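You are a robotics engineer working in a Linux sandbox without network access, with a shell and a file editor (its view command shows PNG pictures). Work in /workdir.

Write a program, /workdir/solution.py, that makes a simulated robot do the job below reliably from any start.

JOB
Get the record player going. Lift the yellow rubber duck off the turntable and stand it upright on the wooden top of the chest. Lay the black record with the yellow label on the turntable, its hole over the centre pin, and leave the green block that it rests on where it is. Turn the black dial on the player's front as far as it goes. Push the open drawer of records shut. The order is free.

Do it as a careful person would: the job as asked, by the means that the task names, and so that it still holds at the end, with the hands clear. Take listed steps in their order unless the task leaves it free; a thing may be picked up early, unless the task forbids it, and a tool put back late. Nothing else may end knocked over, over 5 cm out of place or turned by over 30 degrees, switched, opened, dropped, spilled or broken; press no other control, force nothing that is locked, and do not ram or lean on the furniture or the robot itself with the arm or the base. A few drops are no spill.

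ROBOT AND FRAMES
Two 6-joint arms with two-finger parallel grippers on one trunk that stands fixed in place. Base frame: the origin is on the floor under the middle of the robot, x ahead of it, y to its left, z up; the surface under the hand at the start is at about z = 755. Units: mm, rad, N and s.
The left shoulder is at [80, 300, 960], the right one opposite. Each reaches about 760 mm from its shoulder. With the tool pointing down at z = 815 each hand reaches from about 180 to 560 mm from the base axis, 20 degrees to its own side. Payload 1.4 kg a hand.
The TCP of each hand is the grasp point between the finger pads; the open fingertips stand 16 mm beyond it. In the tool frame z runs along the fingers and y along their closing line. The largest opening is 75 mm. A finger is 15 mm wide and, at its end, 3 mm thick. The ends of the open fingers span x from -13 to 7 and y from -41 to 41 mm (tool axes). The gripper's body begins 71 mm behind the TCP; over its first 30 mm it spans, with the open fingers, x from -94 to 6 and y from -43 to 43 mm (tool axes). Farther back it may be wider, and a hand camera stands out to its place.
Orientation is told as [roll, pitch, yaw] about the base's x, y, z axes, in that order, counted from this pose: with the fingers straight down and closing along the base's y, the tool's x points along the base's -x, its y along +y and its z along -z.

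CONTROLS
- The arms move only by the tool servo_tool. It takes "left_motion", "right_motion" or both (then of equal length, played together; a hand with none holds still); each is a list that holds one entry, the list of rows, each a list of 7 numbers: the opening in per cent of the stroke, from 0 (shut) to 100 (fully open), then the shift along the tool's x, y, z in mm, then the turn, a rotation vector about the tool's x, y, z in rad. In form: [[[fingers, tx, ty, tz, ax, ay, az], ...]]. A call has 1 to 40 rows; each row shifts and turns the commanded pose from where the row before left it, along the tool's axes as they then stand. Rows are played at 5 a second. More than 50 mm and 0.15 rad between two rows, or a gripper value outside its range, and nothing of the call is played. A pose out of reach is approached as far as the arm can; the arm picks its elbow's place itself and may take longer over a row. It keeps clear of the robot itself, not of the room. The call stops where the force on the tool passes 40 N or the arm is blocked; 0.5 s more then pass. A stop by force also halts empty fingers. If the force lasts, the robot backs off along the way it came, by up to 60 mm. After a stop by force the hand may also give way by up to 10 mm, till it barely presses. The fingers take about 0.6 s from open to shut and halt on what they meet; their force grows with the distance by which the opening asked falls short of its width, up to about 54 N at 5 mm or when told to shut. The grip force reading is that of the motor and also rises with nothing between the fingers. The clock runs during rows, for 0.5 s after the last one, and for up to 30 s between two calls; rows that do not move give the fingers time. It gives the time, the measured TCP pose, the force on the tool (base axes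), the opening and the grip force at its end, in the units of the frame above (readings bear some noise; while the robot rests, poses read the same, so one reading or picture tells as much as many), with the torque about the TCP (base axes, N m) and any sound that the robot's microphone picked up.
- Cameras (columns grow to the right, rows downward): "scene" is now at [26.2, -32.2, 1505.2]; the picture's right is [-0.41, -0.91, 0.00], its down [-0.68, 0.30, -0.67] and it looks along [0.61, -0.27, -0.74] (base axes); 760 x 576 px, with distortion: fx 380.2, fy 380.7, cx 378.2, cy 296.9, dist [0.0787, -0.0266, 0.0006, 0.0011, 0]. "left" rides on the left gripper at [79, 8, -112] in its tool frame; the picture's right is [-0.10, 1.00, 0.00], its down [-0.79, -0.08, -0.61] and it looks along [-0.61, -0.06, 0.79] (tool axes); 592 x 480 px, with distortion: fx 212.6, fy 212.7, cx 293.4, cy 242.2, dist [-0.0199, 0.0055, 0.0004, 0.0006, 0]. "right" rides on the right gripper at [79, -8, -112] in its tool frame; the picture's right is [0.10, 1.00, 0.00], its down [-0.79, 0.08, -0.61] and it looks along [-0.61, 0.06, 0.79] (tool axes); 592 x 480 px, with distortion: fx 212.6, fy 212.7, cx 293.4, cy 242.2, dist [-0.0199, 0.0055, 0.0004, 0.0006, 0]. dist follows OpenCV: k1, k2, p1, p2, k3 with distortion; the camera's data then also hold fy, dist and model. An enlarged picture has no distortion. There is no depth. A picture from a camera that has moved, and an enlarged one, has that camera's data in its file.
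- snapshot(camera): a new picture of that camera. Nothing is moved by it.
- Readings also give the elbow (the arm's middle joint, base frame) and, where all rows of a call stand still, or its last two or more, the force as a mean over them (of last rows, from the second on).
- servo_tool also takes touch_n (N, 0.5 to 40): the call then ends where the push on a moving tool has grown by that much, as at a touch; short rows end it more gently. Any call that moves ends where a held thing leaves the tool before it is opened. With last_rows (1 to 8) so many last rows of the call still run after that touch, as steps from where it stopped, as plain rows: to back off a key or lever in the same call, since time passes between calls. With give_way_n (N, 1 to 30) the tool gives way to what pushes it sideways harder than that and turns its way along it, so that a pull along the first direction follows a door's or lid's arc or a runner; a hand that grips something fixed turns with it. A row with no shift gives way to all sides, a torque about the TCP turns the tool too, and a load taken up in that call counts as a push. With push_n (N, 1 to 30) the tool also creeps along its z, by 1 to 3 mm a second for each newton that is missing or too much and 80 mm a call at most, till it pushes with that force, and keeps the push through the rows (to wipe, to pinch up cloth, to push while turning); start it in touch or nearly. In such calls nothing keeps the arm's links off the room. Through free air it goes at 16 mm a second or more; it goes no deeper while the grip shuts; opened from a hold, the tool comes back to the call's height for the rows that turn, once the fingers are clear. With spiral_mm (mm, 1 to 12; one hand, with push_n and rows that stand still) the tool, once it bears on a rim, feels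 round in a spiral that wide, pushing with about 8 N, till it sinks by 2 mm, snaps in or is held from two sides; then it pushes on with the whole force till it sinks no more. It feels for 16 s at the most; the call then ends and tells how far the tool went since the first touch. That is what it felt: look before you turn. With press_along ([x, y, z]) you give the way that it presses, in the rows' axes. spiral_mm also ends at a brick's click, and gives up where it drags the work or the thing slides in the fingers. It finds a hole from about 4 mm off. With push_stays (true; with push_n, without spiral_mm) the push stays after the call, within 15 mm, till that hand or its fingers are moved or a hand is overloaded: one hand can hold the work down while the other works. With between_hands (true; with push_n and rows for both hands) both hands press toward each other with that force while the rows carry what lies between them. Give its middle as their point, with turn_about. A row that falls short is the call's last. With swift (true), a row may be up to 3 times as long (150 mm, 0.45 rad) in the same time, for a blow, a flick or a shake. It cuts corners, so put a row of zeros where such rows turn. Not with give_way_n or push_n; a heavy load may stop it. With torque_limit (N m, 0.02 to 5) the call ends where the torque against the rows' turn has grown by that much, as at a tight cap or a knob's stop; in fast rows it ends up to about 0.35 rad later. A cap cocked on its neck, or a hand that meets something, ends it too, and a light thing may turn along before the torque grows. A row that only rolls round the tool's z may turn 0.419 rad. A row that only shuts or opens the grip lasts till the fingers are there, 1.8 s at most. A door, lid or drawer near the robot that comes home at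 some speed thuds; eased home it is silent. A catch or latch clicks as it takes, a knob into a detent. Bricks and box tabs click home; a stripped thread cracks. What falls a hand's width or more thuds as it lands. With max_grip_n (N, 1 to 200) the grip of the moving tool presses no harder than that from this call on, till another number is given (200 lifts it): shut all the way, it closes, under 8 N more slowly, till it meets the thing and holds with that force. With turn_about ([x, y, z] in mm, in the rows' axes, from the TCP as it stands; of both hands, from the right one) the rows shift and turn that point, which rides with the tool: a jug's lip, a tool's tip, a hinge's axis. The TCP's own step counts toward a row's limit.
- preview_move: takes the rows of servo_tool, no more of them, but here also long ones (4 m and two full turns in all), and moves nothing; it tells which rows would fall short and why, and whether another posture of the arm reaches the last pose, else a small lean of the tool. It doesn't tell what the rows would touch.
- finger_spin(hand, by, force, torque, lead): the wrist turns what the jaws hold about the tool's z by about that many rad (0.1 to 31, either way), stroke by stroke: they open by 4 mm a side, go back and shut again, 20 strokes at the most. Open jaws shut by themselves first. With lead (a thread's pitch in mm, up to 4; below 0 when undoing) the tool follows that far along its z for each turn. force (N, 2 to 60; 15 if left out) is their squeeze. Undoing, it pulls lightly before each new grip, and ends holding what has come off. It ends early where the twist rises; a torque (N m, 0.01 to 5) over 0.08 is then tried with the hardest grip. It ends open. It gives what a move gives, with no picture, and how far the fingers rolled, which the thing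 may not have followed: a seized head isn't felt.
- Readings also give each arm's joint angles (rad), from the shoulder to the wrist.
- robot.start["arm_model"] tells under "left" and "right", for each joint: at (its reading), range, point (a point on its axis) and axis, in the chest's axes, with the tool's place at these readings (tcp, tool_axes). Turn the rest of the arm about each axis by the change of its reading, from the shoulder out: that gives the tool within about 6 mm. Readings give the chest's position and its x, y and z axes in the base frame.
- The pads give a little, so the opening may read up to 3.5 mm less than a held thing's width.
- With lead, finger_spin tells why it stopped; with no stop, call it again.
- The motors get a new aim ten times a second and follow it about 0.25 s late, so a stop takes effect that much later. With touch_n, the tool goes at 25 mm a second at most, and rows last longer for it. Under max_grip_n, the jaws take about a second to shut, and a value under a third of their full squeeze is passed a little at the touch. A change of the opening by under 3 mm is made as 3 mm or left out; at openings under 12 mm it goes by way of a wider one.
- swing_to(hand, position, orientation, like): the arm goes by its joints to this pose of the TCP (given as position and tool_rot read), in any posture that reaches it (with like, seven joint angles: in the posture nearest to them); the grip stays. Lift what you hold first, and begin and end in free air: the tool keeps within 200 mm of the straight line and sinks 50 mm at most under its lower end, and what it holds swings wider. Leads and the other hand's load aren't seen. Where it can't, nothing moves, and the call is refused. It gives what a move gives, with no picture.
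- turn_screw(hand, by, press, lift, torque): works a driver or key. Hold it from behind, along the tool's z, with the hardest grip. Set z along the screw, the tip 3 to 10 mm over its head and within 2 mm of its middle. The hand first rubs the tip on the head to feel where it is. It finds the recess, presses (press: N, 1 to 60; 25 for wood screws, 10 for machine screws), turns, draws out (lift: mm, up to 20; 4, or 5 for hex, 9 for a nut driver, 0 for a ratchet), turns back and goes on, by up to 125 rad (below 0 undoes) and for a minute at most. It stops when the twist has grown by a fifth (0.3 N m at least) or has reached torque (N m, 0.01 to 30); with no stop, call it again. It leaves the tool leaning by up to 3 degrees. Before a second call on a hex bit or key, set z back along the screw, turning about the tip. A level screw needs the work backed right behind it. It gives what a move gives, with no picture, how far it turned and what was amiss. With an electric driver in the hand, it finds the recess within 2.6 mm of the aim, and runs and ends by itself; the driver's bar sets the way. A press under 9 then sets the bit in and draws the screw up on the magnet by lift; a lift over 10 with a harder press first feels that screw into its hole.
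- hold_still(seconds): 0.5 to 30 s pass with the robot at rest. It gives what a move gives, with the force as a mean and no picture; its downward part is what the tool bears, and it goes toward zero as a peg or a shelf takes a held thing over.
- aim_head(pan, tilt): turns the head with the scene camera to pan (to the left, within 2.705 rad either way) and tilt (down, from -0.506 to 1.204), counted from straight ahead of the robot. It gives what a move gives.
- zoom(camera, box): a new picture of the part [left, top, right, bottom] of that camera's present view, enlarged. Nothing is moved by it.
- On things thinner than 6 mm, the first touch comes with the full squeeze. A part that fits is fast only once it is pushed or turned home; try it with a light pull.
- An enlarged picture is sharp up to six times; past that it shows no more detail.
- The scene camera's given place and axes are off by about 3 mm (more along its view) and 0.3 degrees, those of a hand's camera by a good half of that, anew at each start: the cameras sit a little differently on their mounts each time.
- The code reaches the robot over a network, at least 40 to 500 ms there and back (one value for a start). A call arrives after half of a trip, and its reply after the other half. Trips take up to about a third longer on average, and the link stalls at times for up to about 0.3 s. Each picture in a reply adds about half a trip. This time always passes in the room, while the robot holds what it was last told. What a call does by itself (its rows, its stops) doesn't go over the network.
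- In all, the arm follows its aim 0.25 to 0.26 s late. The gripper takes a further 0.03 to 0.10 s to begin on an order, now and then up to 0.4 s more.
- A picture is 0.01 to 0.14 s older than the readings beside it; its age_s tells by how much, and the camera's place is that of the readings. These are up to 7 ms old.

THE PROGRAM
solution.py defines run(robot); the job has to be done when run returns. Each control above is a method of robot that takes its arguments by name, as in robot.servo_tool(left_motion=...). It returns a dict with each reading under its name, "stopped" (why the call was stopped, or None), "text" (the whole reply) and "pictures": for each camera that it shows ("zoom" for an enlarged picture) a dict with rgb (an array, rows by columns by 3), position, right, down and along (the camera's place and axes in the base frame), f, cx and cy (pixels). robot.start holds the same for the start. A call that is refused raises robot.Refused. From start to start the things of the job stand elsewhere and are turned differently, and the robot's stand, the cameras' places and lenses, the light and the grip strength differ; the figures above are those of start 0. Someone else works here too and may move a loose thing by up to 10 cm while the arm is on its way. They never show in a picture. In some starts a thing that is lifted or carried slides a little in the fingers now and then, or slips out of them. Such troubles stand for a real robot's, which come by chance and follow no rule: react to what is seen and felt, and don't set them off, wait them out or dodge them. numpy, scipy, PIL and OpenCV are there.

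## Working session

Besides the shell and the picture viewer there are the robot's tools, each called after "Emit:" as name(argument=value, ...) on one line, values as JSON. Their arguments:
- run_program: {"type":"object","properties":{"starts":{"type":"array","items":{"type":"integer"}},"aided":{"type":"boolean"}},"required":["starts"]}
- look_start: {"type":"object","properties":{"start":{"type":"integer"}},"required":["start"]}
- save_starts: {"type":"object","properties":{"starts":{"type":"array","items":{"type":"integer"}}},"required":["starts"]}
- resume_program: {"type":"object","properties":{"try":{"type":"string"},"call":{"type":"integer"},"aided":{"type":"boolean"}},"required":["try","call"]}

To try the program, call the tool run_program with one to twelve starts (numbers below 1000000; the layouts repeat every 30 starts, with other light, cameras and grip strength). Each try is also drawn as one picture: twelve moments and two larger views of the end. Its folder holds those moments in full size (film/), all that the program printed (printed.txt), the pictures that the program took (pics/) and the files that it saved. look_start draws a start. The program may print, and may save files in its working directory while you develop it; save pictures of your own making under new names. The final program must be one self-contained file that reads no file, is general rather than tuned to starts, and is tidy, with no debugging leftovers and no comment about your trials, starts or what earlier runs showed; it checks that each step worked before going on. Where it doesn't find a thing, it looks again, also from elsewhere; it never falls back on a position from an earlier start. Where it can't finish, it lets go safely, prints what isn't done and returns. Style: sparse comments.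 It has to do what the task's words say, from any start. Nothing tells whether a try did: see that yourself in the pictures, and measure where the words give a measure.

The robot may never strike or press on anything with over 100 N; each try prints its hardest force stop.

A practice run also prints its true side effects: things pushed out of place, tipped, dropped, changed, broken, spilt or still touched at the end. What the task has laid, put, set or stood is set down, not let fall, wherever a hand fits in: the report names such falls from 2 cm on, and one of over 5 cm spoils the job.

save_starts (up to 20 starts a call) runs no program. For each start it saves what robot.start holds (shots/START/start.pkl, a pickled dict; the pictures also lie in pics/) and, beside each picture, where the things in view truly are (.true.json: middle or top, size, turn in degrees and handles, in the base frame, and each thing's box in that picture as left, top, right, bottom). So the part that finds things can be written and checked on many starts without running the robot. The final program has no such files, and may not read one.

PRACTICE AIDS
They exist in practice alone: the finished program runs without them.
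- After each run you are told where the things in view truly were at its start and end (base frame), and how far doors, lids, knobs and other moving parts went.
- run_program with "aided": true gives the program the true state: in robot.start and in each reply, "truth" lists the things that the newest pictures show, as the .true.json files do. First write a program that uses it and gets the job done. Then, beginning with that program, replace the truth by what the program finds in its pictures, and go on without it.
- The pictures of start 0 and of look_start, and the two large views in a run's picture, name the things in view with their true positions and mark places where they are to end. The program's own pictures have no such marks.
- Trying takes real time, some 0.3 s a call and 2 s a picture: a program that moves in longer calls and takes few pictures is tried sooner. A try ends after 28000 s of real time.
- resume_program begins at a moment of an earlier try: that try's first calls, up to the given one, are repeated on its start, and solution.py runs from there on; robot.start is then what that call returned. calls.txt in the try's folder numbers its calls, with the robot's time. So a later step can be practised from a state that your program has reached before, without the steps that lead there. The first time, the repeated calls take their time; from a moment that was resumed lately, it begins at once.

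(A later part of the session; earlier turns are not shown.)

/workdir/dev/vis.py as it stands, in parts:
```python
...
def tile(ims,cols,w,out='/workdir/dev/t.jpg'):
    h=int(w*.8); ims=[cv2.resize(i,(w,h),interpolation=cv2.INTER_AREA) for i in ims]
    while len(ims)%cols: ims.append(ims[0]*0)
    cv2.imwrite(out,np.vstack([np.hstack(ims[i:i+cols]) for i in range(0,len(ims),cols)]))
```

View /workdir/dev/t.jpg

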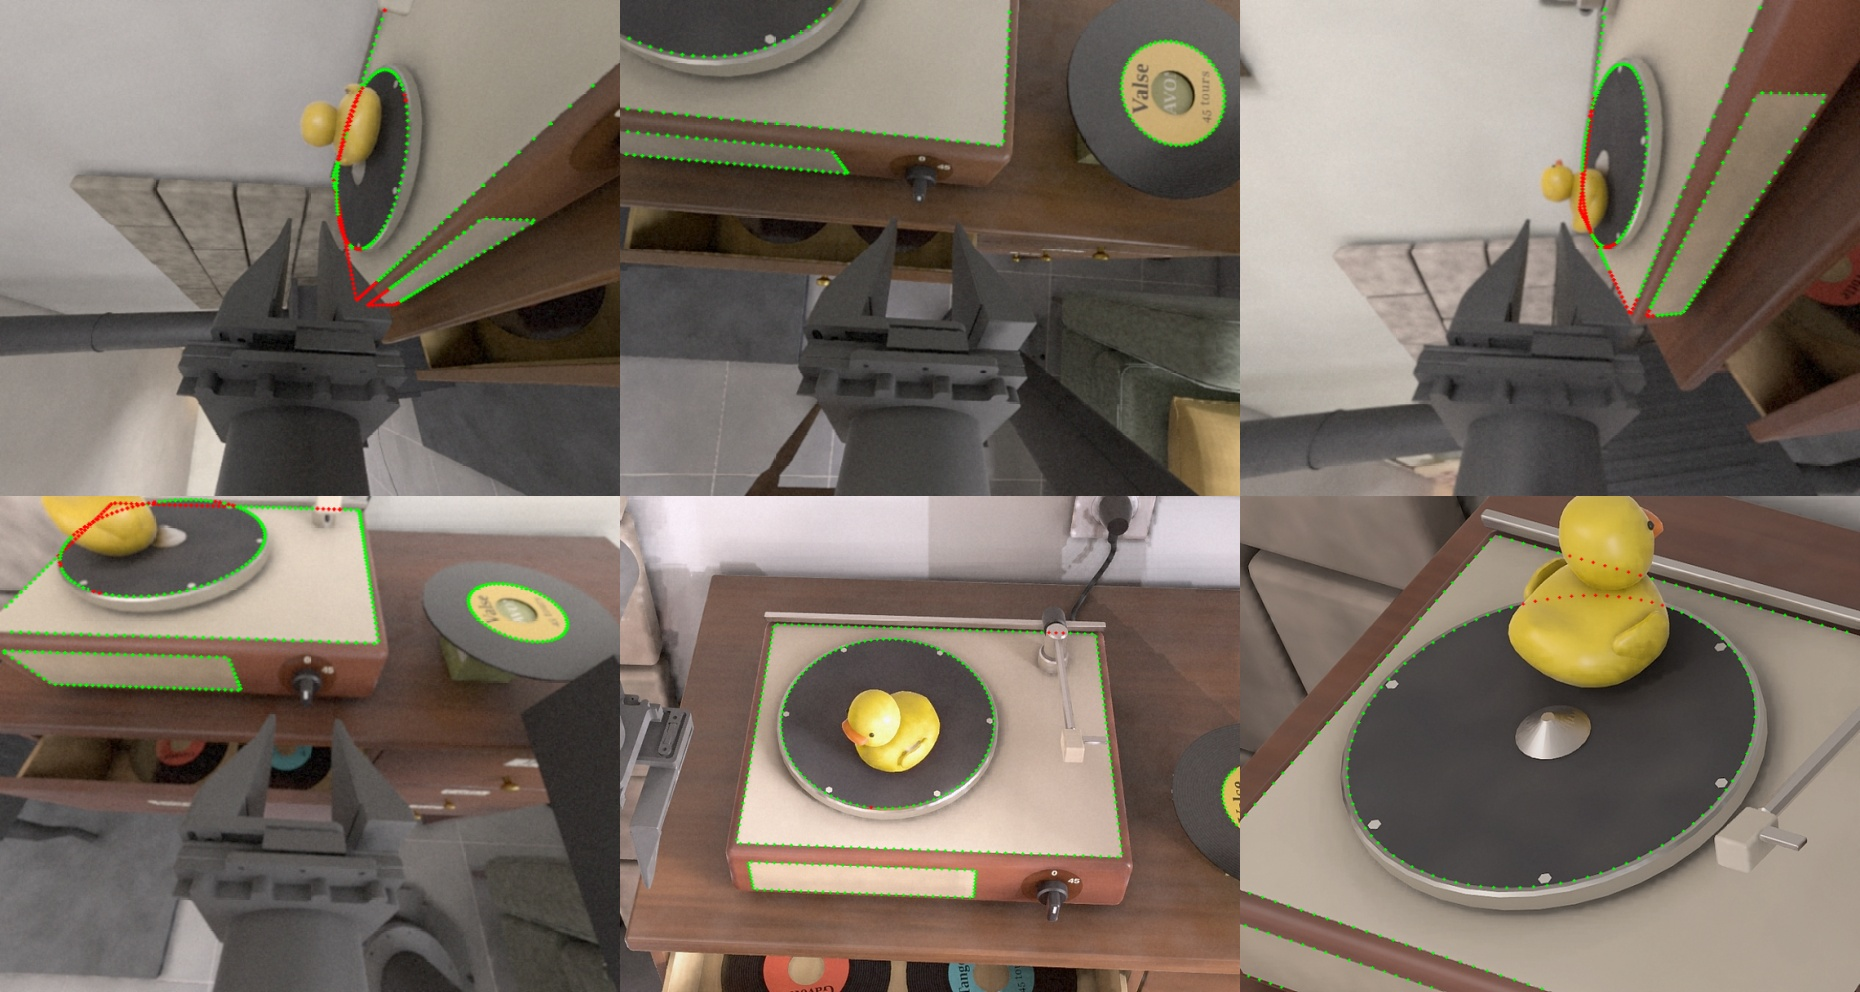

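```bash
cd /workdir; ls; ls dev runs; wc -l dev/*.py; cat dev/base.py dev/geo.py
```

```text
__pycache__
dev
pics
runs
shots
solution.py
start0
dev:
ba.py
base.py
build.sh
exp1.py
geo.py
kin.py
m0.jpg
m1.jpg
m2.jpg
m3.jpg
m4.jpg
mont.py
motion.py
s1.py
s2.py
t.jpg
t1.py
t2.py
table.py
tile.py
truth.py
vis.py

runs:
003_start10
004_start5
005_start5
006_start1
006_start2
   58 dev/ba.py
   53 dev/base.py
   39 dev/exp1.py
   34 dev/geo.py
   22 dev/kin.py
   12 dev/mont.py
   37 dev/motion.py
   17 dev/s1.py
   26 dev/s2.py
   11 dev/t1.py
   14 dev/t2.py
   12 dev/table.py
   11 dev/tile.py
   39 dev/truth.py
  123 dev/vis.py
  508 total
import numpy as np, cv2, pickle
from scipy.spatial.transform import Rotation as Rot
DOWN=np.diag([-1.,1,-1])
SIDE={'left':1.,'right':-1.}
LO=np.array([-2.583,-1.536,0.035,-1.536,0.035,-2.059]); HI=np.array([3.019,2.059,3.054,1.536,3.107,2.059])
L1=264.; L2=np.hypot(245,60); BEND=np.arctan2(60,245); L3=74.; L4=166.3; OFF=44.
def unit(v): return np.asarray(v,float)/np.linalg.norm(v,axis=-1,keepdims=True)
def fk(hand,q):
    q=np.asarray(q,float); s=SIDE[hand]; a=-s*q[...,0]; z0=np.zeros_like(a)
    r=np.stack([np.cos(a),np.sin(a),z0],-1); n=np.stack([-np.sin(a),np.cos(a),z0],-1); up=np.stack([z0,z0,z0+1],-1)
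    c=lambda t:np.cos(t)[...,None]; sn=lambda t:np.sin(t)[...,None]
    d=lambda t:c(t)*r-sn(t)*up
    f=q[...,1]+q[...,2]-np.pi/2; phi=f+q[...,3]
    S=np.array([60,300*s,960.])+20*r; E=S+L1*d(q[...,1]-np.pi/2); P=E+L2*d(f-BEND); W=P+L3*d(phi)
    yaw=s*(q[...,4]-np.pi/2); roll=-s*q[...,5]
    x0=d(phi+np.pi/2); z=c(yaw)*d(phi)+sn(yaw)*n; y0=np.cross(z,x0)
    x=c(roll)*x0+sn(roll)*y0; y=np.cross(z,x)
    return W+L4*z+OFF*x,np.stack([x,y,z],-1),(S,E,P,W,x0)
def ik(hand,p,R):
    s=SIDE[hand]; x,z=R[...,0],R[...,2]
    W=p-L4*z-OFF*x-np.array([60,300*s,960.])
    a=np.arctan2(W[...,1],W[...,0]); z0=np.zeros_like(a)
    r=np.stack([np.cos(a),np.sin(a),z0],-1); n=np.stack([-np.sin(a),np.cos(a),z0],-1)
    yaw=np.arcsin(np.clip((z*n).sum(-1),-1,1)); phi=np.arctan2(-z[...,2],(z*r).sum(-1))
    h=np.hypot(W[...,0],W[...,1])-20-L3*np.cos(phi); v=W[...,2]+L3*np.sin(phi); D=np.hypot(h,v)
    k=np.arccos(np.clip((D*D-L1*L1-L2*L2)/(2*L1*L2),-1,1))
    q2=np.arctan2(h,v)-np.arctan2(L2*np.sin(k),L1+L2*np.cos(k)); q3=k+BEND
    x0=-np.sin(phi)[...,None]*r; x0[...,2]=-np.cos(phi)
    roll=np.arctan2((x*np.cross(z,x0)).sum(-1),(x*x0).sum(-1))
    q=np.stack([-s*a,q2,q3,phi-q2-q3+np.pi/2,np.pi/2+s*yaw,-s*roll],-1)
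    return q,L1+L2-D
def toolR(rpy): return Rot.from_euler('xyz',rpy).as_matrix()@DOWN
def rpy(R): return Rot.from_matrix(R@DOWN).as_euler('xyz').tolist()
def qof(r,h): return np.array(r[h+'_joint angles'])[[0,1,3,4,5,6]]
def pose(r,h): return np.array(r[h+'_position']),toolR(r[h+'_tool_rot'])
def q7(q): return [float(x) for x in np.insert(q,2,0)]
def proj(p,P):
    d=np.asarray(P,float)-p['position']
    z=d@p['along']; x,y=d@p['right']/z,d@p['down']/z
    r=x*x+y*y; k=p.get('dist',[0]*5)
    s=1+k[0]*r+k[1]*r*r
    return np.stack([p['cx']+p['f']*(x*s+2*k[2]*x*y+k[3]*(r+2*x*x)),p['cy']+p.get('fy',p['f'])*(y*s+k[2]*(r+2*y*y)+2*k[3]*x*y)],-1)
def ray(p,uv):
    K=np.array([[p['f'],0,p['cx']],[0,p.get('fy',p['f']),p['cy']],[0,0,1]])
    xy=cv2.undistortPoints(np.asarray(uv,float).reshape(-1,1,2),K,np.array(p.get('dist',[0]*5),float)).reshape(-1,2)
    return unit(xy[:,:1]*p['right']+xy[:,1:]*p['down']+p['along'])
def onz(p,uv,z):
    d=ray(p,uv); return p['position']+d*((z-p['position'][2])/d[:,2:])
def rows_for(p,R,poses,grip):
    out=[]
    for p1,R1 in poses:
        out.append([float(grip),*(R.T@(p1-p)).tolist(),*Rot.from_matrix(R.T@R1).as_rotvec().tolist()]); p,R=p1,R1
    return out
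from base import *
def grip_points(hand,w):
    P=[]
    for s in (1,-1):
        for z,x0,t in ((12,-7,3),(-8,-22,5),(-28,-43,9),(-45,-63,17),(-62,-88,25)):
            for x in np.linspace(x0,5,2+int(-x0/25)):
                P.append((x,s*(w/2+t/2),z,t/2+0.5,0 if z>-30 else 1))
        for x in (-89,-66,-43,-20,1):
            for z in (-76,-87): P.append((x,s*37,z,6,1))
    for z in (-105,-125,-145,-166): P.append((-OFF,0,z,30,2))
    P.append((-86,0,-105,14,2))
    P.append((79,8*SIDE[hand],-121,17,3))
    for x in (-5,12,30,48,62): P.append((x,8*SIDE[hand],-131,8,3))
    return np.array(P)
def body(hand,q,w):
    p,R,(S,E,P,W,x0)=fk(hand,q); G=grip_points(hand,w)
    A=p[...,None,:]+np.einsum('...ij,kj->...ki',R,G[:,:3])
    extra=[(W-38*x0,33),(W-62*x0,33),((W+P)/2,36),(P,40)]+[(P+(E-P)*t,38) for t in (.2,.4,.6)]
    return np.concatenate([A]+[e[0][...,None,:] for e in extra],-2),np.r_[G[:,3],[e[1] for e in extra]],np.r_[G[:,4],[4]*len(extra)]
def sd_box(X,lo,hi):
    d=np.maximum(np.array(lo)-X,X-np.array(hi)); return np.linalg.norm(np.maximum(d,0),axis=-1)+np.minimum(d.max(-1),0)
def sd_cyl(X,c,r,z0,z1):
    d=np.stack([np.hypot(X[...,0]-c[0],X[...,1]-c[1])-r,np.maximum(z0-X[...,2],X[...,2]-z1)],-1)
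    return np.linalg.norm(np.maximum(d,0),axis=-1)+np.minimum(d.max(-1),0)
def room(Xb,o,Rp):
    X=(Xb-o)@Rp
    return dict(chest=sd_box(X,(-212,-172,-500),(672,270,0)),player=sd_box(X,(-130,-135,0),(210,135,72)),tt=sd_cyl(X,(0,0),99,70,84),
      arm=np.minimum(sd_box(X,(145,-45,104),(180,110,130)),sd_cyl(X,(155,85),16,70,118)),wall=285-X[...,1],plate=sd_box(Xb,(-80,-420,850),(150,420,893)))
def frame_from(az,pitch,roll):
    az,pitch,roll=np.broadcast_arrays(az,pitch,roll)
    z=np.stack([np.cos(az)*np.cos(pitch),np.sin(az)*np.cos(pitch),-np.sin(pitch)],-1)
    y0=np.stack([-np.sin(az),np.cos(az),0*az],-1); x0=np.cross(y0,z)
    x=np.cos(roll)[...,None]*x0+np.sin(roll)[...,None]*y0
    return np.stack([x,np.cross(z,x),z],-1)
```

```bash
cd /workdir; cat dev/motion.py dev/vis.py dev/truth.py dev/build.sh dev/exp1.py
```

```text
FRICTION=np.array([0.004,0.012,0.008,0.005,0.006,0.005])
class Arm:
    def __init__(s,robot,hand):
        s.robot,s.hand=robot,hand; s.r=robot.start; s.lag=np.zeros(6); s.grip=100
    @property
    def q(s): return qof(s.r,s.hand)
    def follow(s,qs,grip=None,speed=1.0,**kw):
        if grip is not None: s.grip=grip
        dense=[s.q]
        for q in qs:
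            a=dense[-1]; t=np.linspace(0,1,9)[:,None]; p,R,_=fk(s.hand,a+t*(q-a))
            n=max(np.linalg.norm(np.diff(p,axis=0),axis=1).sum()/30,(Rot.from_matrix(R[:-1]).inv()*Rot.from_matrix(R[1:])).magnitude().sum()/0.1,np.abs(q-a).max()/0.12)
            n=max(1,int(np.ceil(n/speed))); dense+=[a+(q-a)*(k+1)/n for k in range(n)]
        dense=np.array(dense)
        for i in range(1,len(dense),38):
            q0=s.q; c0=q0-s.lag; lag=s.lag.copy(); cs=[]; prev=q0
            for q in dense[i:i+38]:
                lag=np.clip(lag-(q-prev)*6,-FRICTION,FRICTION); cs.append(np.clip(q-lag,LO+0.003,HI-0.003)); prev=q
            p,R,_=fk(s.hand,c0)
            rows=rows_for(p,R,[fk(s.hand,c)[:2] for c in cs],s.grip)
            s.r=s.robot.servo_tool(**{s.hand+'_motion':[rows]},**kw)
            s.lag=np.clip(s.q-cs[-1],-FRICTION,FRICTION)
            if s.r['stopped']: print('stopped',s.r['stopped']); break
        return s.r
def plan(hand,qa,qb,clear,need,rng=np.random.default_rng(0)):
    def score(path):
        pts=np.concatenate([np.linspace(a,b,max(2,int(np.abs(b-a).max()/0.06)+1)) for a,b in zip(path,path[1:])])
        return clear(pts).min()
    need=min(need,clear(np.array([qa,qb])).min()-1)
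    if score([qa,qb])>=need: return [qb]
    best=None
    for i in range(600):
        k=1+(i%2); t=np.sort(rng.random(k))[:,None]
        v=np.clip(qa+t*(qb-qa)+rng.normal(0,1,(k,6))*rng.uniform(.05,.6)*[.7,1,1,1,1,.6]+[0,-.2,0,0,0,0],LO+.05,HI-.05)
        path=[qa,*v,qb]; L=sum(np.linalg.norm((b-a)*[2,2,1.5,1,1,.5]) for a,b in zip(path,path[1:]))
        if (best is None or L<best[0]) and score(path)>=need: best=(L,path[1:])
from base import *
from scipy.ndimage import gaussian_filter1d
UP=np.array([0,0,1.])
def sample(img,uv):
    uv=np.asarray(uv,np.float32); flat=uv.reshape(-1,2); n=len(flat); pad=(-n)%512
    flat=np.concatenate([flat,np.zeros((pad,2),np.float32)]).reshape(-1,512,2)
    out=cv2.remap(img,flat,None,cv2.INTER_LINEAR,borderMode=cv2.BORDER_CONSTANT,borderValue=0)
    return out.reshape(-1,*img.shape[2:])[:n].reshape(*uv.shape[:-1],*img.shape[2:])
def outline(corners,face,step):
    # rows: point, tangent, direction to the bright side, surface normal
    C=np.array(corners,float); rows=[]
    for a,b in zip(C,np.roll(C,-1,0)):
        t=unit(b-a); n=np.cross(face,t); n=n*np.sign(n@(C.mean(0)-a)); k=max(3,int(np.linalg.norm(b-a)/step))
        rows+=[[a+(b-a)*(i+.5)/k,t,n,face] for i in range(k)]
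    return np.array(rows)
def ring(r,z,sign,n):
    a=(np.arange(n)+.5)*2*np.pi/n; e=np.stack([np.cos(a),np.sin(a),0*a],1)
    return np.stack([r*e+z*UP,np.cross(UP,e),sign*e,np.tile(UP,(n,1))],1)
DIM=dict(u0=-119.,u1=199.,v0=-126.,v1=124.,zd=72.,mat=95.,g0=-111.,g1=81.,gz0=16.,gz1=57.,gv=-135.5)
def player_edges(d=DIM):
    deck=outline([(d['u0'],d['v0'],d['zd']),(d['u1'],d['v0'],d['zd']),(d['u1'],d['v1'],d['zd']),(d['u0'],d['v1'],d['zd'])],UP,7.01)
    k=lambda L,n:L/(n+.5)
    gr=outline([(d['g0'],d['gv'],d['gz0']),(d['g1'],d['gv'],d['gz0']),(d['g1'],d['gv'],d['gz1']),(d['g0'],d['gv'],d['gz1'])],np.array([0,-1.,0]),6.01)
    return np.concatenate([deck,ring(d['mat'],84,1,100),gr])
def moved(x,o,R,pivot):
    # rigid change x = (rotation vector about pivot, shift) of the pose (o, R)
    M=Rot.from_rotvec(x[...,:3]).as_matrix()
    return pivot+np.einsum('...ij,j->...i',M,o-pivot)+x[...,3:6],M@R
def edge_view(pic,E,o,R):
    X=o+E[:,0]@R.T; uv=proj(pic,X)
    t=unit(proj(pic,X+E[:,1]@R.T*0.5)-uv); n=np.stack([-t[:,1],t[:,0]],1)
    n*=np.sign(((proj(pic,X+E[:,2]@R.T*0.5)-uv)*n).sum(1))[:,None]
    d=unit(X-pic['position']); h,w=pic['rgb'].shape[:2]
    ok=(d@pic['along']>0.4)&(-(d*(E[:,3]@R.T)).sum(1)>0.02)&(uv>3).all(1)&(uv<[w-4,h-4]).all(1)
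    return uv,t,n,ok
def edge_find(img,uv,t,n,reach,blur=1.0):
    s=np.arange(-np.ceil(reach)-3,np.ceil(reach)+3.01,0.5)
    prof=np.mean([sample(img,uv[:,None]+n[:,None]*s[:,None]+t[:,None]*k) for k in (-1.5,0,1.5)],0)
    g=gaussian_filter1d(prof,blur*2,order=1,axis=1)*2
    rel=g/(gaussian_filter1d(prof,blur*3,axis=1)+12)
    peak=(g>=np.roll(g,1,1))&(g>np.roll(g,-1,1))&(np.abs(s)<=reach)
    score=np.where(peak,np.minimum(rel,0.15+0.2*rel)*np.exp(-0.5*(s/reach)**2),0)
    i=np.clip(score.argmax(1),1,len(s)-2); k=np.arange(len(uv))
    a,b,c=g[k,i-1],g[k,i],g[k,i+1]
    off=s[i]+0.25*(a-c)/np.minimum(a-2*b+c,-1e-6)*(score[k,i]>0)
    return off,np.where(score[k,i]>0,rel[k,i],0)
def edge_fit(pic,img,free,E,o,R,pivot,sigma,x=None,reaches=(8,5,3,2,2)):
    x=np.zeros(6) if x is None else x.copy(); step=np.array([1e-4]*3+[.02]*3)
    for reach in reaches:
        uv,t,n,ok=edge_view(pic,E,*moved(x,o,R,pivot))
        ok&=sample(free,uv)>0.99
        if ok.sum()<8: return x,0.,0,np.diag(sigma**2),None
        uv,t,n,P=uv[ok],t[ok],n[ok],E[ok,0]
        off,rel=edge_find(img,uv,t,n,reach,max(0.8,reach/6))
        def along(x):
            a,B=moved(x,o,R,pivot); return (proj(pic,a+P@B.T)*n).sum(1)
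        y0=along(x); J=np.stack([(along(x+d)-y0)/d.sum() for d in np.diag(step)],1)
        dx=np.zeros(6); w0=np.clip((rel-0.02)/0.04,0,1)
        for k in range(6):
            r=off-J@dx; w=w0/(1+(r/max(0.5,reach*0.6**(k+1)))**2)**2/4
            H=J.T@(J*w[:,None])+np.diag(sigma**-2.)
            dx=np.linalg.solve(H,J.T@(w*off)-x/sigma**2)
        x=x+dx
    good=w0*np.exp(-0.5*(off-J@dx)**2)
    return x,good.sum(),ok.sum(),np.linalg.inv(H),(np.flatnonzero(ok),uv+n*off[:,None],n,good)
def edge_search(pic,img,free,E,o,R,pivot,sigma,tries=3000,keep=6,blur=3.5):
    L=cv2.GaussianBlur(np.log(img+15),(0,0),blur); G=np.dstack([cv2.Sobel(L,cv2.CV_32F,1,0),cv2.Sobel(L,cv2.CV_32F,0,1)])*blur/8
    G*=(free/(np.linalg.norm(G,axis=2)+0.1))[...,None]
    uv,t,n,ok=edge_view(pic,E,o,R); ok&=sample(free,uv)>0.5
    if ok.sum()<8: return edge_fit(pic,img,free,E,o,R,pivot,sigma)
    P,n=E[ok,0][::2],n[ok][::2]; rng=np.random.default_rng(0)
    def rate(X):
        a,B=moved(X,o,R,pivot); g=(sample(G,proj(pic,a[:,None]+np.einsum('nij,kj->nki',B,P)))*n).sum(-1)
        return np.maximum(g,-0.1).mean(1)-0.004*((X/sigma)**2).sum(1)
    X=rng.normal(size=(tries,6))*sigma; X[0]=0; S=rate(X)
    X=X[np.argsort(-S)[:24]]
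    for scale in (.3,.2,.12):
        Y=X[:,None]+rng.normal(size=(len(X),40,6))*sigma*scale; Y[:,0]=X
        S=rate(Y.reshape(-1,6)).reshape(len(X),-1); X=Y[np.arange(len(X)),S.argmax(1)]
    fits=[edge_fit(pic,img,free,E,o,R,pivot,sigma,x) for x in X[np.argsort(-S.max(1))[:keep]]]
    return max(fits,key=lambda f:f[1]-0.5*((f[0]/sigma)**2).sum())
def green(pic): return pic['rgb'][...,1].astype(np.float32)
def yellowness(pic):
    c=cv2.GaussianBlur(pic['rgb'].astype(np.float32),(0,0),0.8)
    return (np.minimum(c[...,0],c[...,1]*1.1)-c[...,2])/(c.max(2)+20)
def yaw_matrix(a): return Rot.from_rotvec([0,0,a]).as_matrix()
def hand_free(pic,hand,p,R,width):
    m=np.ones(pic['rgb'].shape[:2],np.float32); w=width/2
    parts=[[(x,y,z) for x in (-96,8) for y in (-43,43) for z in (-69,-95)],[(x,y,z) for x in (-76,-12) for y in (-31,31) for z in (-90,-150)]]
    for s in (1,-1):
        parts.append([(x,s*y,z) for z,x0,t in ((13,-8,4),(-28,-45,10)) for x in (x0,9) for y in (w-1,w+t)])
        parts.append([(x,s*y,z) for z,x0,t in ((-28,-45,10),(-58,-90,27),(-72,-96,28)) for x in (x0,9) for y in (w-1,w+t)])
        parts.append([(x,s*y,z) for z in (-66,-78) for x in (-96,9) for y in (0,w+28)])
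    for P in parts: cv2.fillConvexPoly(m,cv2.convexHull(np.round(np.clip(proj(pic,p+np.array(P)@R.T),-9000,9000)).astype(np.int32)),0)
    k=int(pic['f']/40)*2+1
    return cv2.erode(m,np.ones((k,k)))
def find_player(pic,top=757.,cell=8.):
    xs,ys=np.arange(-400,1250,cell),np.arange(-1200,1200,cell)
    X=np.stack([*np.meshgrid(xs,ys),np.full((len(ys),len(xs)),top+76)],-1)
    front=unit(X-pic['position'])@pic['along']>0.55
    c=sample(cv2.GaussianBlur(pic['rgb'].astype(np.float32),(0,0),1),proj(pic,X))*front[...,None]
    lum=np.log(c[...,1]+15); red=np.log(c[...,0]+15)-lum
    g=np.arange(-34,35)*cell; gx,gy=np.meshgrid(g,g); out=[]
    for a in np.radians(np.arange(0,360,5)):
        u,v=gx*np.cos(a)+gy*np.sin(a),-gx*np.sin(a)+gy*np.cos(a); r=np.hypot(u,v)
        d=np.maximum(np.abs(u-40)-159,np.abs(v+1)-125)
        deck,mat,wood=(d<-4)&(r>106),(r<90)&(r>45),(d>4)&(d<30)&(v<110)
        mean=lambda im,m:cv2.filter2D(im,-1,(m/m.sum()).astype(np.float32))
        ld=mean(lum,deck); sd=np.sqrt(np.maximum(mean(lum*lum,deck)-ld*ld,0))
        S=np.minimum(ld-mean(lum,mat),ld-mean(lum,wood))+2*np.minimum(mean(red,wood)-mean(red,deck),0.3)-0.7*sd
        i,j=np.unravel_index(S.argmax(),S.shape); out.append((S[i,j],np.array([xs[j],ys[i],top]),a))
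    return sorted(out,key=lambda t:-t[0])
def show(pic,E,o,R,fit=None,free=None):
    im=np.clip((pic['rgb'][:,:,::-1]/255.)**0.7*255,0,255).astype(np.uint8).copy()
    if free is not None: im[...,0]=np.where(free<.5,np.minimum(im[...,0].astype(int)+60,255),im[...,0])
    uv,t,n,ok=edge_view(pic,E,o,R); g=np.zeros(len(E))
    if fit is not None and fit[4] is not None: g[fit[4][0]]=fit[4][3]
    for u,k in zip(uv[ok],g[ok]): cv2.circle(im,tuple(np.round(u*8).astype(int)),10,(0,255,0) if k>.4 else (0,0,255),-1,cv2.LINE_AA,3)
    return im
def tile(ims,cols,w,out='/workdir/dev/t.jpg'):
    h=int(w*.8); ims=[cv2.resize(i,(w,h),interpolation=cv2.INTER_AREA) for i in ims]
    while len(ims)%cols: ims.append(ims[0]*0)
    cv2.imwrite(out,np.vstack([np.hstack(ims[i:i+cols]) for i in range(0,len(ims),cols)]))
import json,pickle,os,numpy as np
def truth(s):
    T={}
    for c in ('left','right','scene'):
        for t in json.load(open(f'/workdir/shots/{s}/pics/000_{c}.true.json'))['things']: T.setdefault(t['name'],{}).update(t)
    return T
def start(s): return pickle.load(open(f'/workdir/shots/{s}/start.pkl','rb'))
ss=sorted(int(x) for x in os.listdir('/workdir/shots'))
def frame(T):
    # origin: under the turntable centre on chest top; u to the right seen from the front; v into the chest
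    a=np.array(T['records drawer']['axis']); 
    d=np.array(T['record player dial']['handles'][0]); r=np.array(T['valse record']['centre']); h=np.array(T['records drawer']['handles'][0])
    yaw=np.radians(T['block of soap']['yaw'])
    v=np.array([np.cos(yaw),np.sin(yaw),0]); u=np.array([v[1],-v[0],0])
    o=d+u*(-144.5)+v*155.; o[2]=d[2]-40
    return o,u,v
if __name__=='__main__':
  for s in ss:
    T=truth(s); o,u,v=frame(T)
    f=lambda p: np.round([(np.array(p)-o)@u,(np.array(p)-o)@v,p[2]-o[2]]).astype(int).tolist()
    out=[s]
    for n,k in (('music chest top','top'),('record player','centre'),('turntable','top'),('rubber duck','centre'),('valse record','centre'),('tone arm pivot','centre')):
        out.append(f(T[n][k]) if k in T.get(n,{}) else None)
    out.append(f(T['records drawer']['handles'][0]))
    out.append(('RS',f([60,-300,960]),'LS',f([60,300,960])))
    print(*out)
LAY={('music chest top','top'):(230,58,0),('record player','centre'):(40,0,42.4),('valse record','centre'):(340,-60,61),('tone arm pivot','centre'):(155,85,99),('record player dial','centre'):(145,-145.7,40),('records drawer','handles'):(14,-250.6,-124.2),('turntable','top'):(0,0,84)}
def fit_frame(T,skip=()):
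    A=[];B=[]
    for (n,k),v in LAY.items():
        if k in T.get(n,{}) and n not in skip and (n!='records drawer' or T[n]['now']==70): A.append(np.array(v)); B.append(np.ravel(T[n][k]))
    A=np.array(A);B=np.array(B); a=A-A.mean(0); b=B-B.mean(0)
    th=np.arctan2((a[:,0]*b[:,1]-a[:,1]*b[:,0]).sum(),(a[:,:2]*b[:,:2]).sum())
    R=np.array([[np.cos(th),-np.sin(th),0],[np.sin(th),np.cos(th),0],[0,0,1]])
    return B.mean(0)-R@A.mean(0),R
def loadpic(f):
    import cv2
    p=json.load(open(f[:-4]+'.json')); p={k:(np.array(v) if isinstance(v,list) else v) for k,v in p.items()}
    p['rgb']=cv2.imread(f)[:,:,::-1].copy(); return p
#!/bin/bash
cd /workdir/dev
( cat base.py; tail -n +2 geo.py; sed -n '/^LAY/,/^def loadpic/p' truth.py | head -n -1; cat motion.py $1 ) > ../solution.py
def run(robot):
    D=np.radians
    T={}
    for t in robot.start['truth']: T.setdefault(t['name'],{}).update(t)
    o,Rp=fit_frame(T); yaw=np.arctan2(Rp[1,0],Rp[0,0]); h='right'
    arm=Arm(robot,h); rec=np.array(T['valse record']['centre']); d=T['rubber duck']; duck=np.array(d['centre'])
    def clear(q,w=75):
        X,r,g=body(h,q,w); R=room(X,o,Rp); R['rec']=sd_cyl(X,rec,88,0,rec[2]+1); R['duck']=sd_cyl(X,duck,45,0,duck[2]+38)
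        R['drawer']=sd_box((X-o)@Rp,(-200,-260,-200),(230,0,-50))
        return (np.min(list(R.values()),0)-r).min(-1)
    log=[]
    def visit(tag,p,R,score,w=75):
        q,m=ik(h,p,R); mar=np.minimum(q-LO,HI-q).min(-1); ok=(m>4)&(mar>0.06)
        if not ok.any(): print(tag,'none'); return
        c=clear(q[ok],w); i=np.argmax(np.minimum(c,35)+score[ok]); g=q[ok][i]
        if c[i]<18: print(tag,'tight',c[i]); return
        path=plan(h,arm.q,g,lambda q:clear(q,w),50)
        if path is None: print(tag,'no path'); return
        arm.follow(path,grip=w/.75); e1=fk(h,arm.q)[0]-fk(h,g)[0]; dq=arm.q-g
        arm.follow([g]); e2=fk(h,arm.q)[0]-fk(h,g)[0]
        print(tag,len(path),np.round(c[i]),np.round(g,2),'err',np.round(e1,1),np.round(dq,3),np.round(e2,1),np.round(arm.q-g,3))
        r=dict(arm.r); r.pop('truth',0)
        sc=robot.snapshot(camera='scene')['pictures']['scene']
        log.append((tag,r,robot.snapshot(camera=h)['pictures'][h],sc))
    a=D(d['yaw']); head=duck+np.array([np.cos(a),np.sin(a),0])*12+[0,0,17]; b=np.arctan2(head[1]+300,head[0]-60)
    A,P,Ro=[x.ravel() for x in np.meshgrid(D(np.arange(-50,51,5)),D(np.arange(0,81,3)),D(np.arange(-40,41,10)))]
    R=frame_from(b+A,P,Ro)
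    visit('duck far',head-150*R[...,2]+[0,0,60],R,-10*np.abs(Ro)-30*np.abs(P-0.8)-5*np.abs(A))
    visit('duck',head-85*R[...,2]+[0,0,10],R,-10*np.abs(Ro)-30*np.abs(P-0.5)-5*np.abs(A))
    A,P=[x.ravel() for x in np.meshgrid(D(np.arange(45,130,3)),D(np.arange(0,13,1.)))]
    R=frame_from(yaw+A,P,-np.pi/2)
    visit('put',o+[0,0,150]-150*R[...,2],R,-50*np.abs(P-D(7))-10*np.abs(A-1.57),20)
    visit('rec high',rec+[0,0,70]-135*R[...,2],R,-100*P,40)
    visit('rec',rec-135*R[...,2],R,-100*P,40)
    P=D(np.arange(0,60,3.))
    for ro in (0,np.pi):
        R=frame_from(yaw+np.pi/2,P,ro)
        visit('dial',o+Rp@[144.6,-153,40]-65*R[...,2],R,-20*np.abs(P-0.45),40)
    pickle.dump((o,Rp,T,log),open('log.pkl','wb'))
```

View /workdir/start0/pics/000_scene.png

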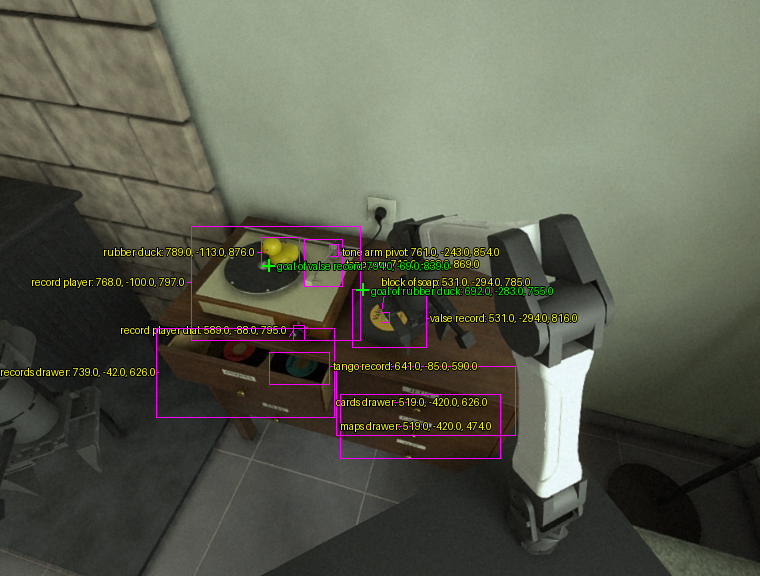

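```bash
cd /workdir/dev; cat s2.py t2.py; cat > t3.py <<'E'
from vis import *
o,Rp,T,log=pickle.load(open('../runs/006_start2/log.pkl','rb'))
print([l[0] for l in log])
ims=[]
for tag,r,ph,ps in log:
    if tag.startswith('rec'):
        ims+= [np.clip((p['rgb'][:,:,::-1]/255.)**0.6*255,0,255).astype(np.uint8) for p in (ph,ps)]
tile(ims,2,700)
E
python t3.py
```

```text
from truth import *; from geo import *
np.set_printoptions(precision=2,suppress=True,linewidth=200)
D=np.radians
for s in ss:
    T=truth(s); o,Rp=fit_frame(T); rec=np.array(T['valse record']['centre']); yaw=np.arctan2(Rp[1,0],Rp[0,0])
    h='right'; print(s)
    for cam in (-1,1):
        A,P,B,Ro=[x.ravel() for x in np.meshgrid(D(np.arange(0,360,3)),D(np.arange(0,13,1.)),D(np.arange(-60,61,15)),D([0]))]
        R=frame_from(yaw+A,P,cam*np.pi/2+Ro)
        tcp=rec-76*(np.cos(B)[:,None]*R[...,2]+np.sin(B)[:,None]*R[...,0]); tcp[:,2]=rec[2]
        q,m=ik(h,tcp,R); mar=np.minimum(q-LO,HI-q).min(-1)
        ok=(m>3)&(mar>0.06)
        line='   cam %d '%cam
        if ok.any():
            X,r,g=body(h,q[ok],35); c=np.min(list(room(X,o,Rp).values()),0)-r; c=c.min(-1)
            i=np.argmax(np.minimum(c,20)-np.degrees(P[ok])*1.0-4*np.abs(B[ok])+30*np.minimum(mar[ok],.2))
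            line+='pick clr %3.0f az %3.0f p %2.0f off %3.0f q %s'%(c[i],*np.degrees([A[ok][i],P[ok][i],B[ok][i]]),q[ok][i]); b=B[ok][i]
            A,P=[x.ravel() for x in np.meshgrid(D(np.arange(0,360,3)),D(np.arange(0,13,1.)))]
            R=frame_from(yaw+A,P,cam*np.pi/2)
            cen=o+[0,0,86]+np.outer(87*np.sin(P),[0,0,1]); tcp=cen-76*(np.cos(b)*R[...,2]+np.sin(b)*R[...,0]); tcp[:,2]=np.maximum(tcp[:,2],o[2]+90)
            q,m=ik(h,tcp,R); mar=np.minimum(q-LO,HI-q).min(-1); ok=(m>5)&(mar>0.06)
            if ok.any():
                X,r,g=body(h,q[ok],12); c=np.min(list(room(X,o,Rp).values()),0)-r; c=c[:,g>0].min(-1)
                i=np.argmax(np.minimum(c,8)-np.degrees(P[ok])*2.0)
                line+=' | put clr %3.0f az %3.0f p %2.0f m %3.0f'%(c[i],*np.degrees([A[ok][i],P[ok][i]]),m[ok][i])
            print(line)
from truth import *; from vis import *; import time
np.set_printoptions(precision=1,suppress=True,linewidth=200)
E=player_edges(); ims=[]
for run in sys.argv[1:] if (sys:=__import__('sys')) else 0:
    o,Rp,T,log=pickle.load(open(f'../runs/{run}/log.pkl','rb')); o,Rp=fit_frame(T)
    for tag,r,pic,sc in log:
        p,R=pose(r,'right'); piv=p-R[:,2]*200; t0=time.time()
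        free=hand_free(pic,'right',p,R,r['right_width'])*(cv2.dilate(yellowness(pic),np.ones((5,5)))<0.45)
        sig=np.array([.04,.04,.04,7,7,7])
        f=edge_search(pic,green(pic),free,E,o,Rp,piv,sig)
        o2,R2=moved(f[0],o,Rp,piv); M=Rp@R2.T; pt=o+M@(p-o2); Rt=M@R
        print(tag,'tcp err',pt-p,'rot(tool)',np.degrees(Rot.from_matrix(R.T@Rt).as_rotvec()),round(f[1]),f[2],'sd',np.degrees(np.sqrt(np.diag(f[3])[:3])),np.sqrt(np.diag(f[3])[3:]),round(time.time()-t0,1))
        ims.append(show(pic,E,o2,R2,f,free))
tile(ims,4,495)
['duck far', 'duck', 'put', 'rec high', 'rec', 'dial', 'dial']
```

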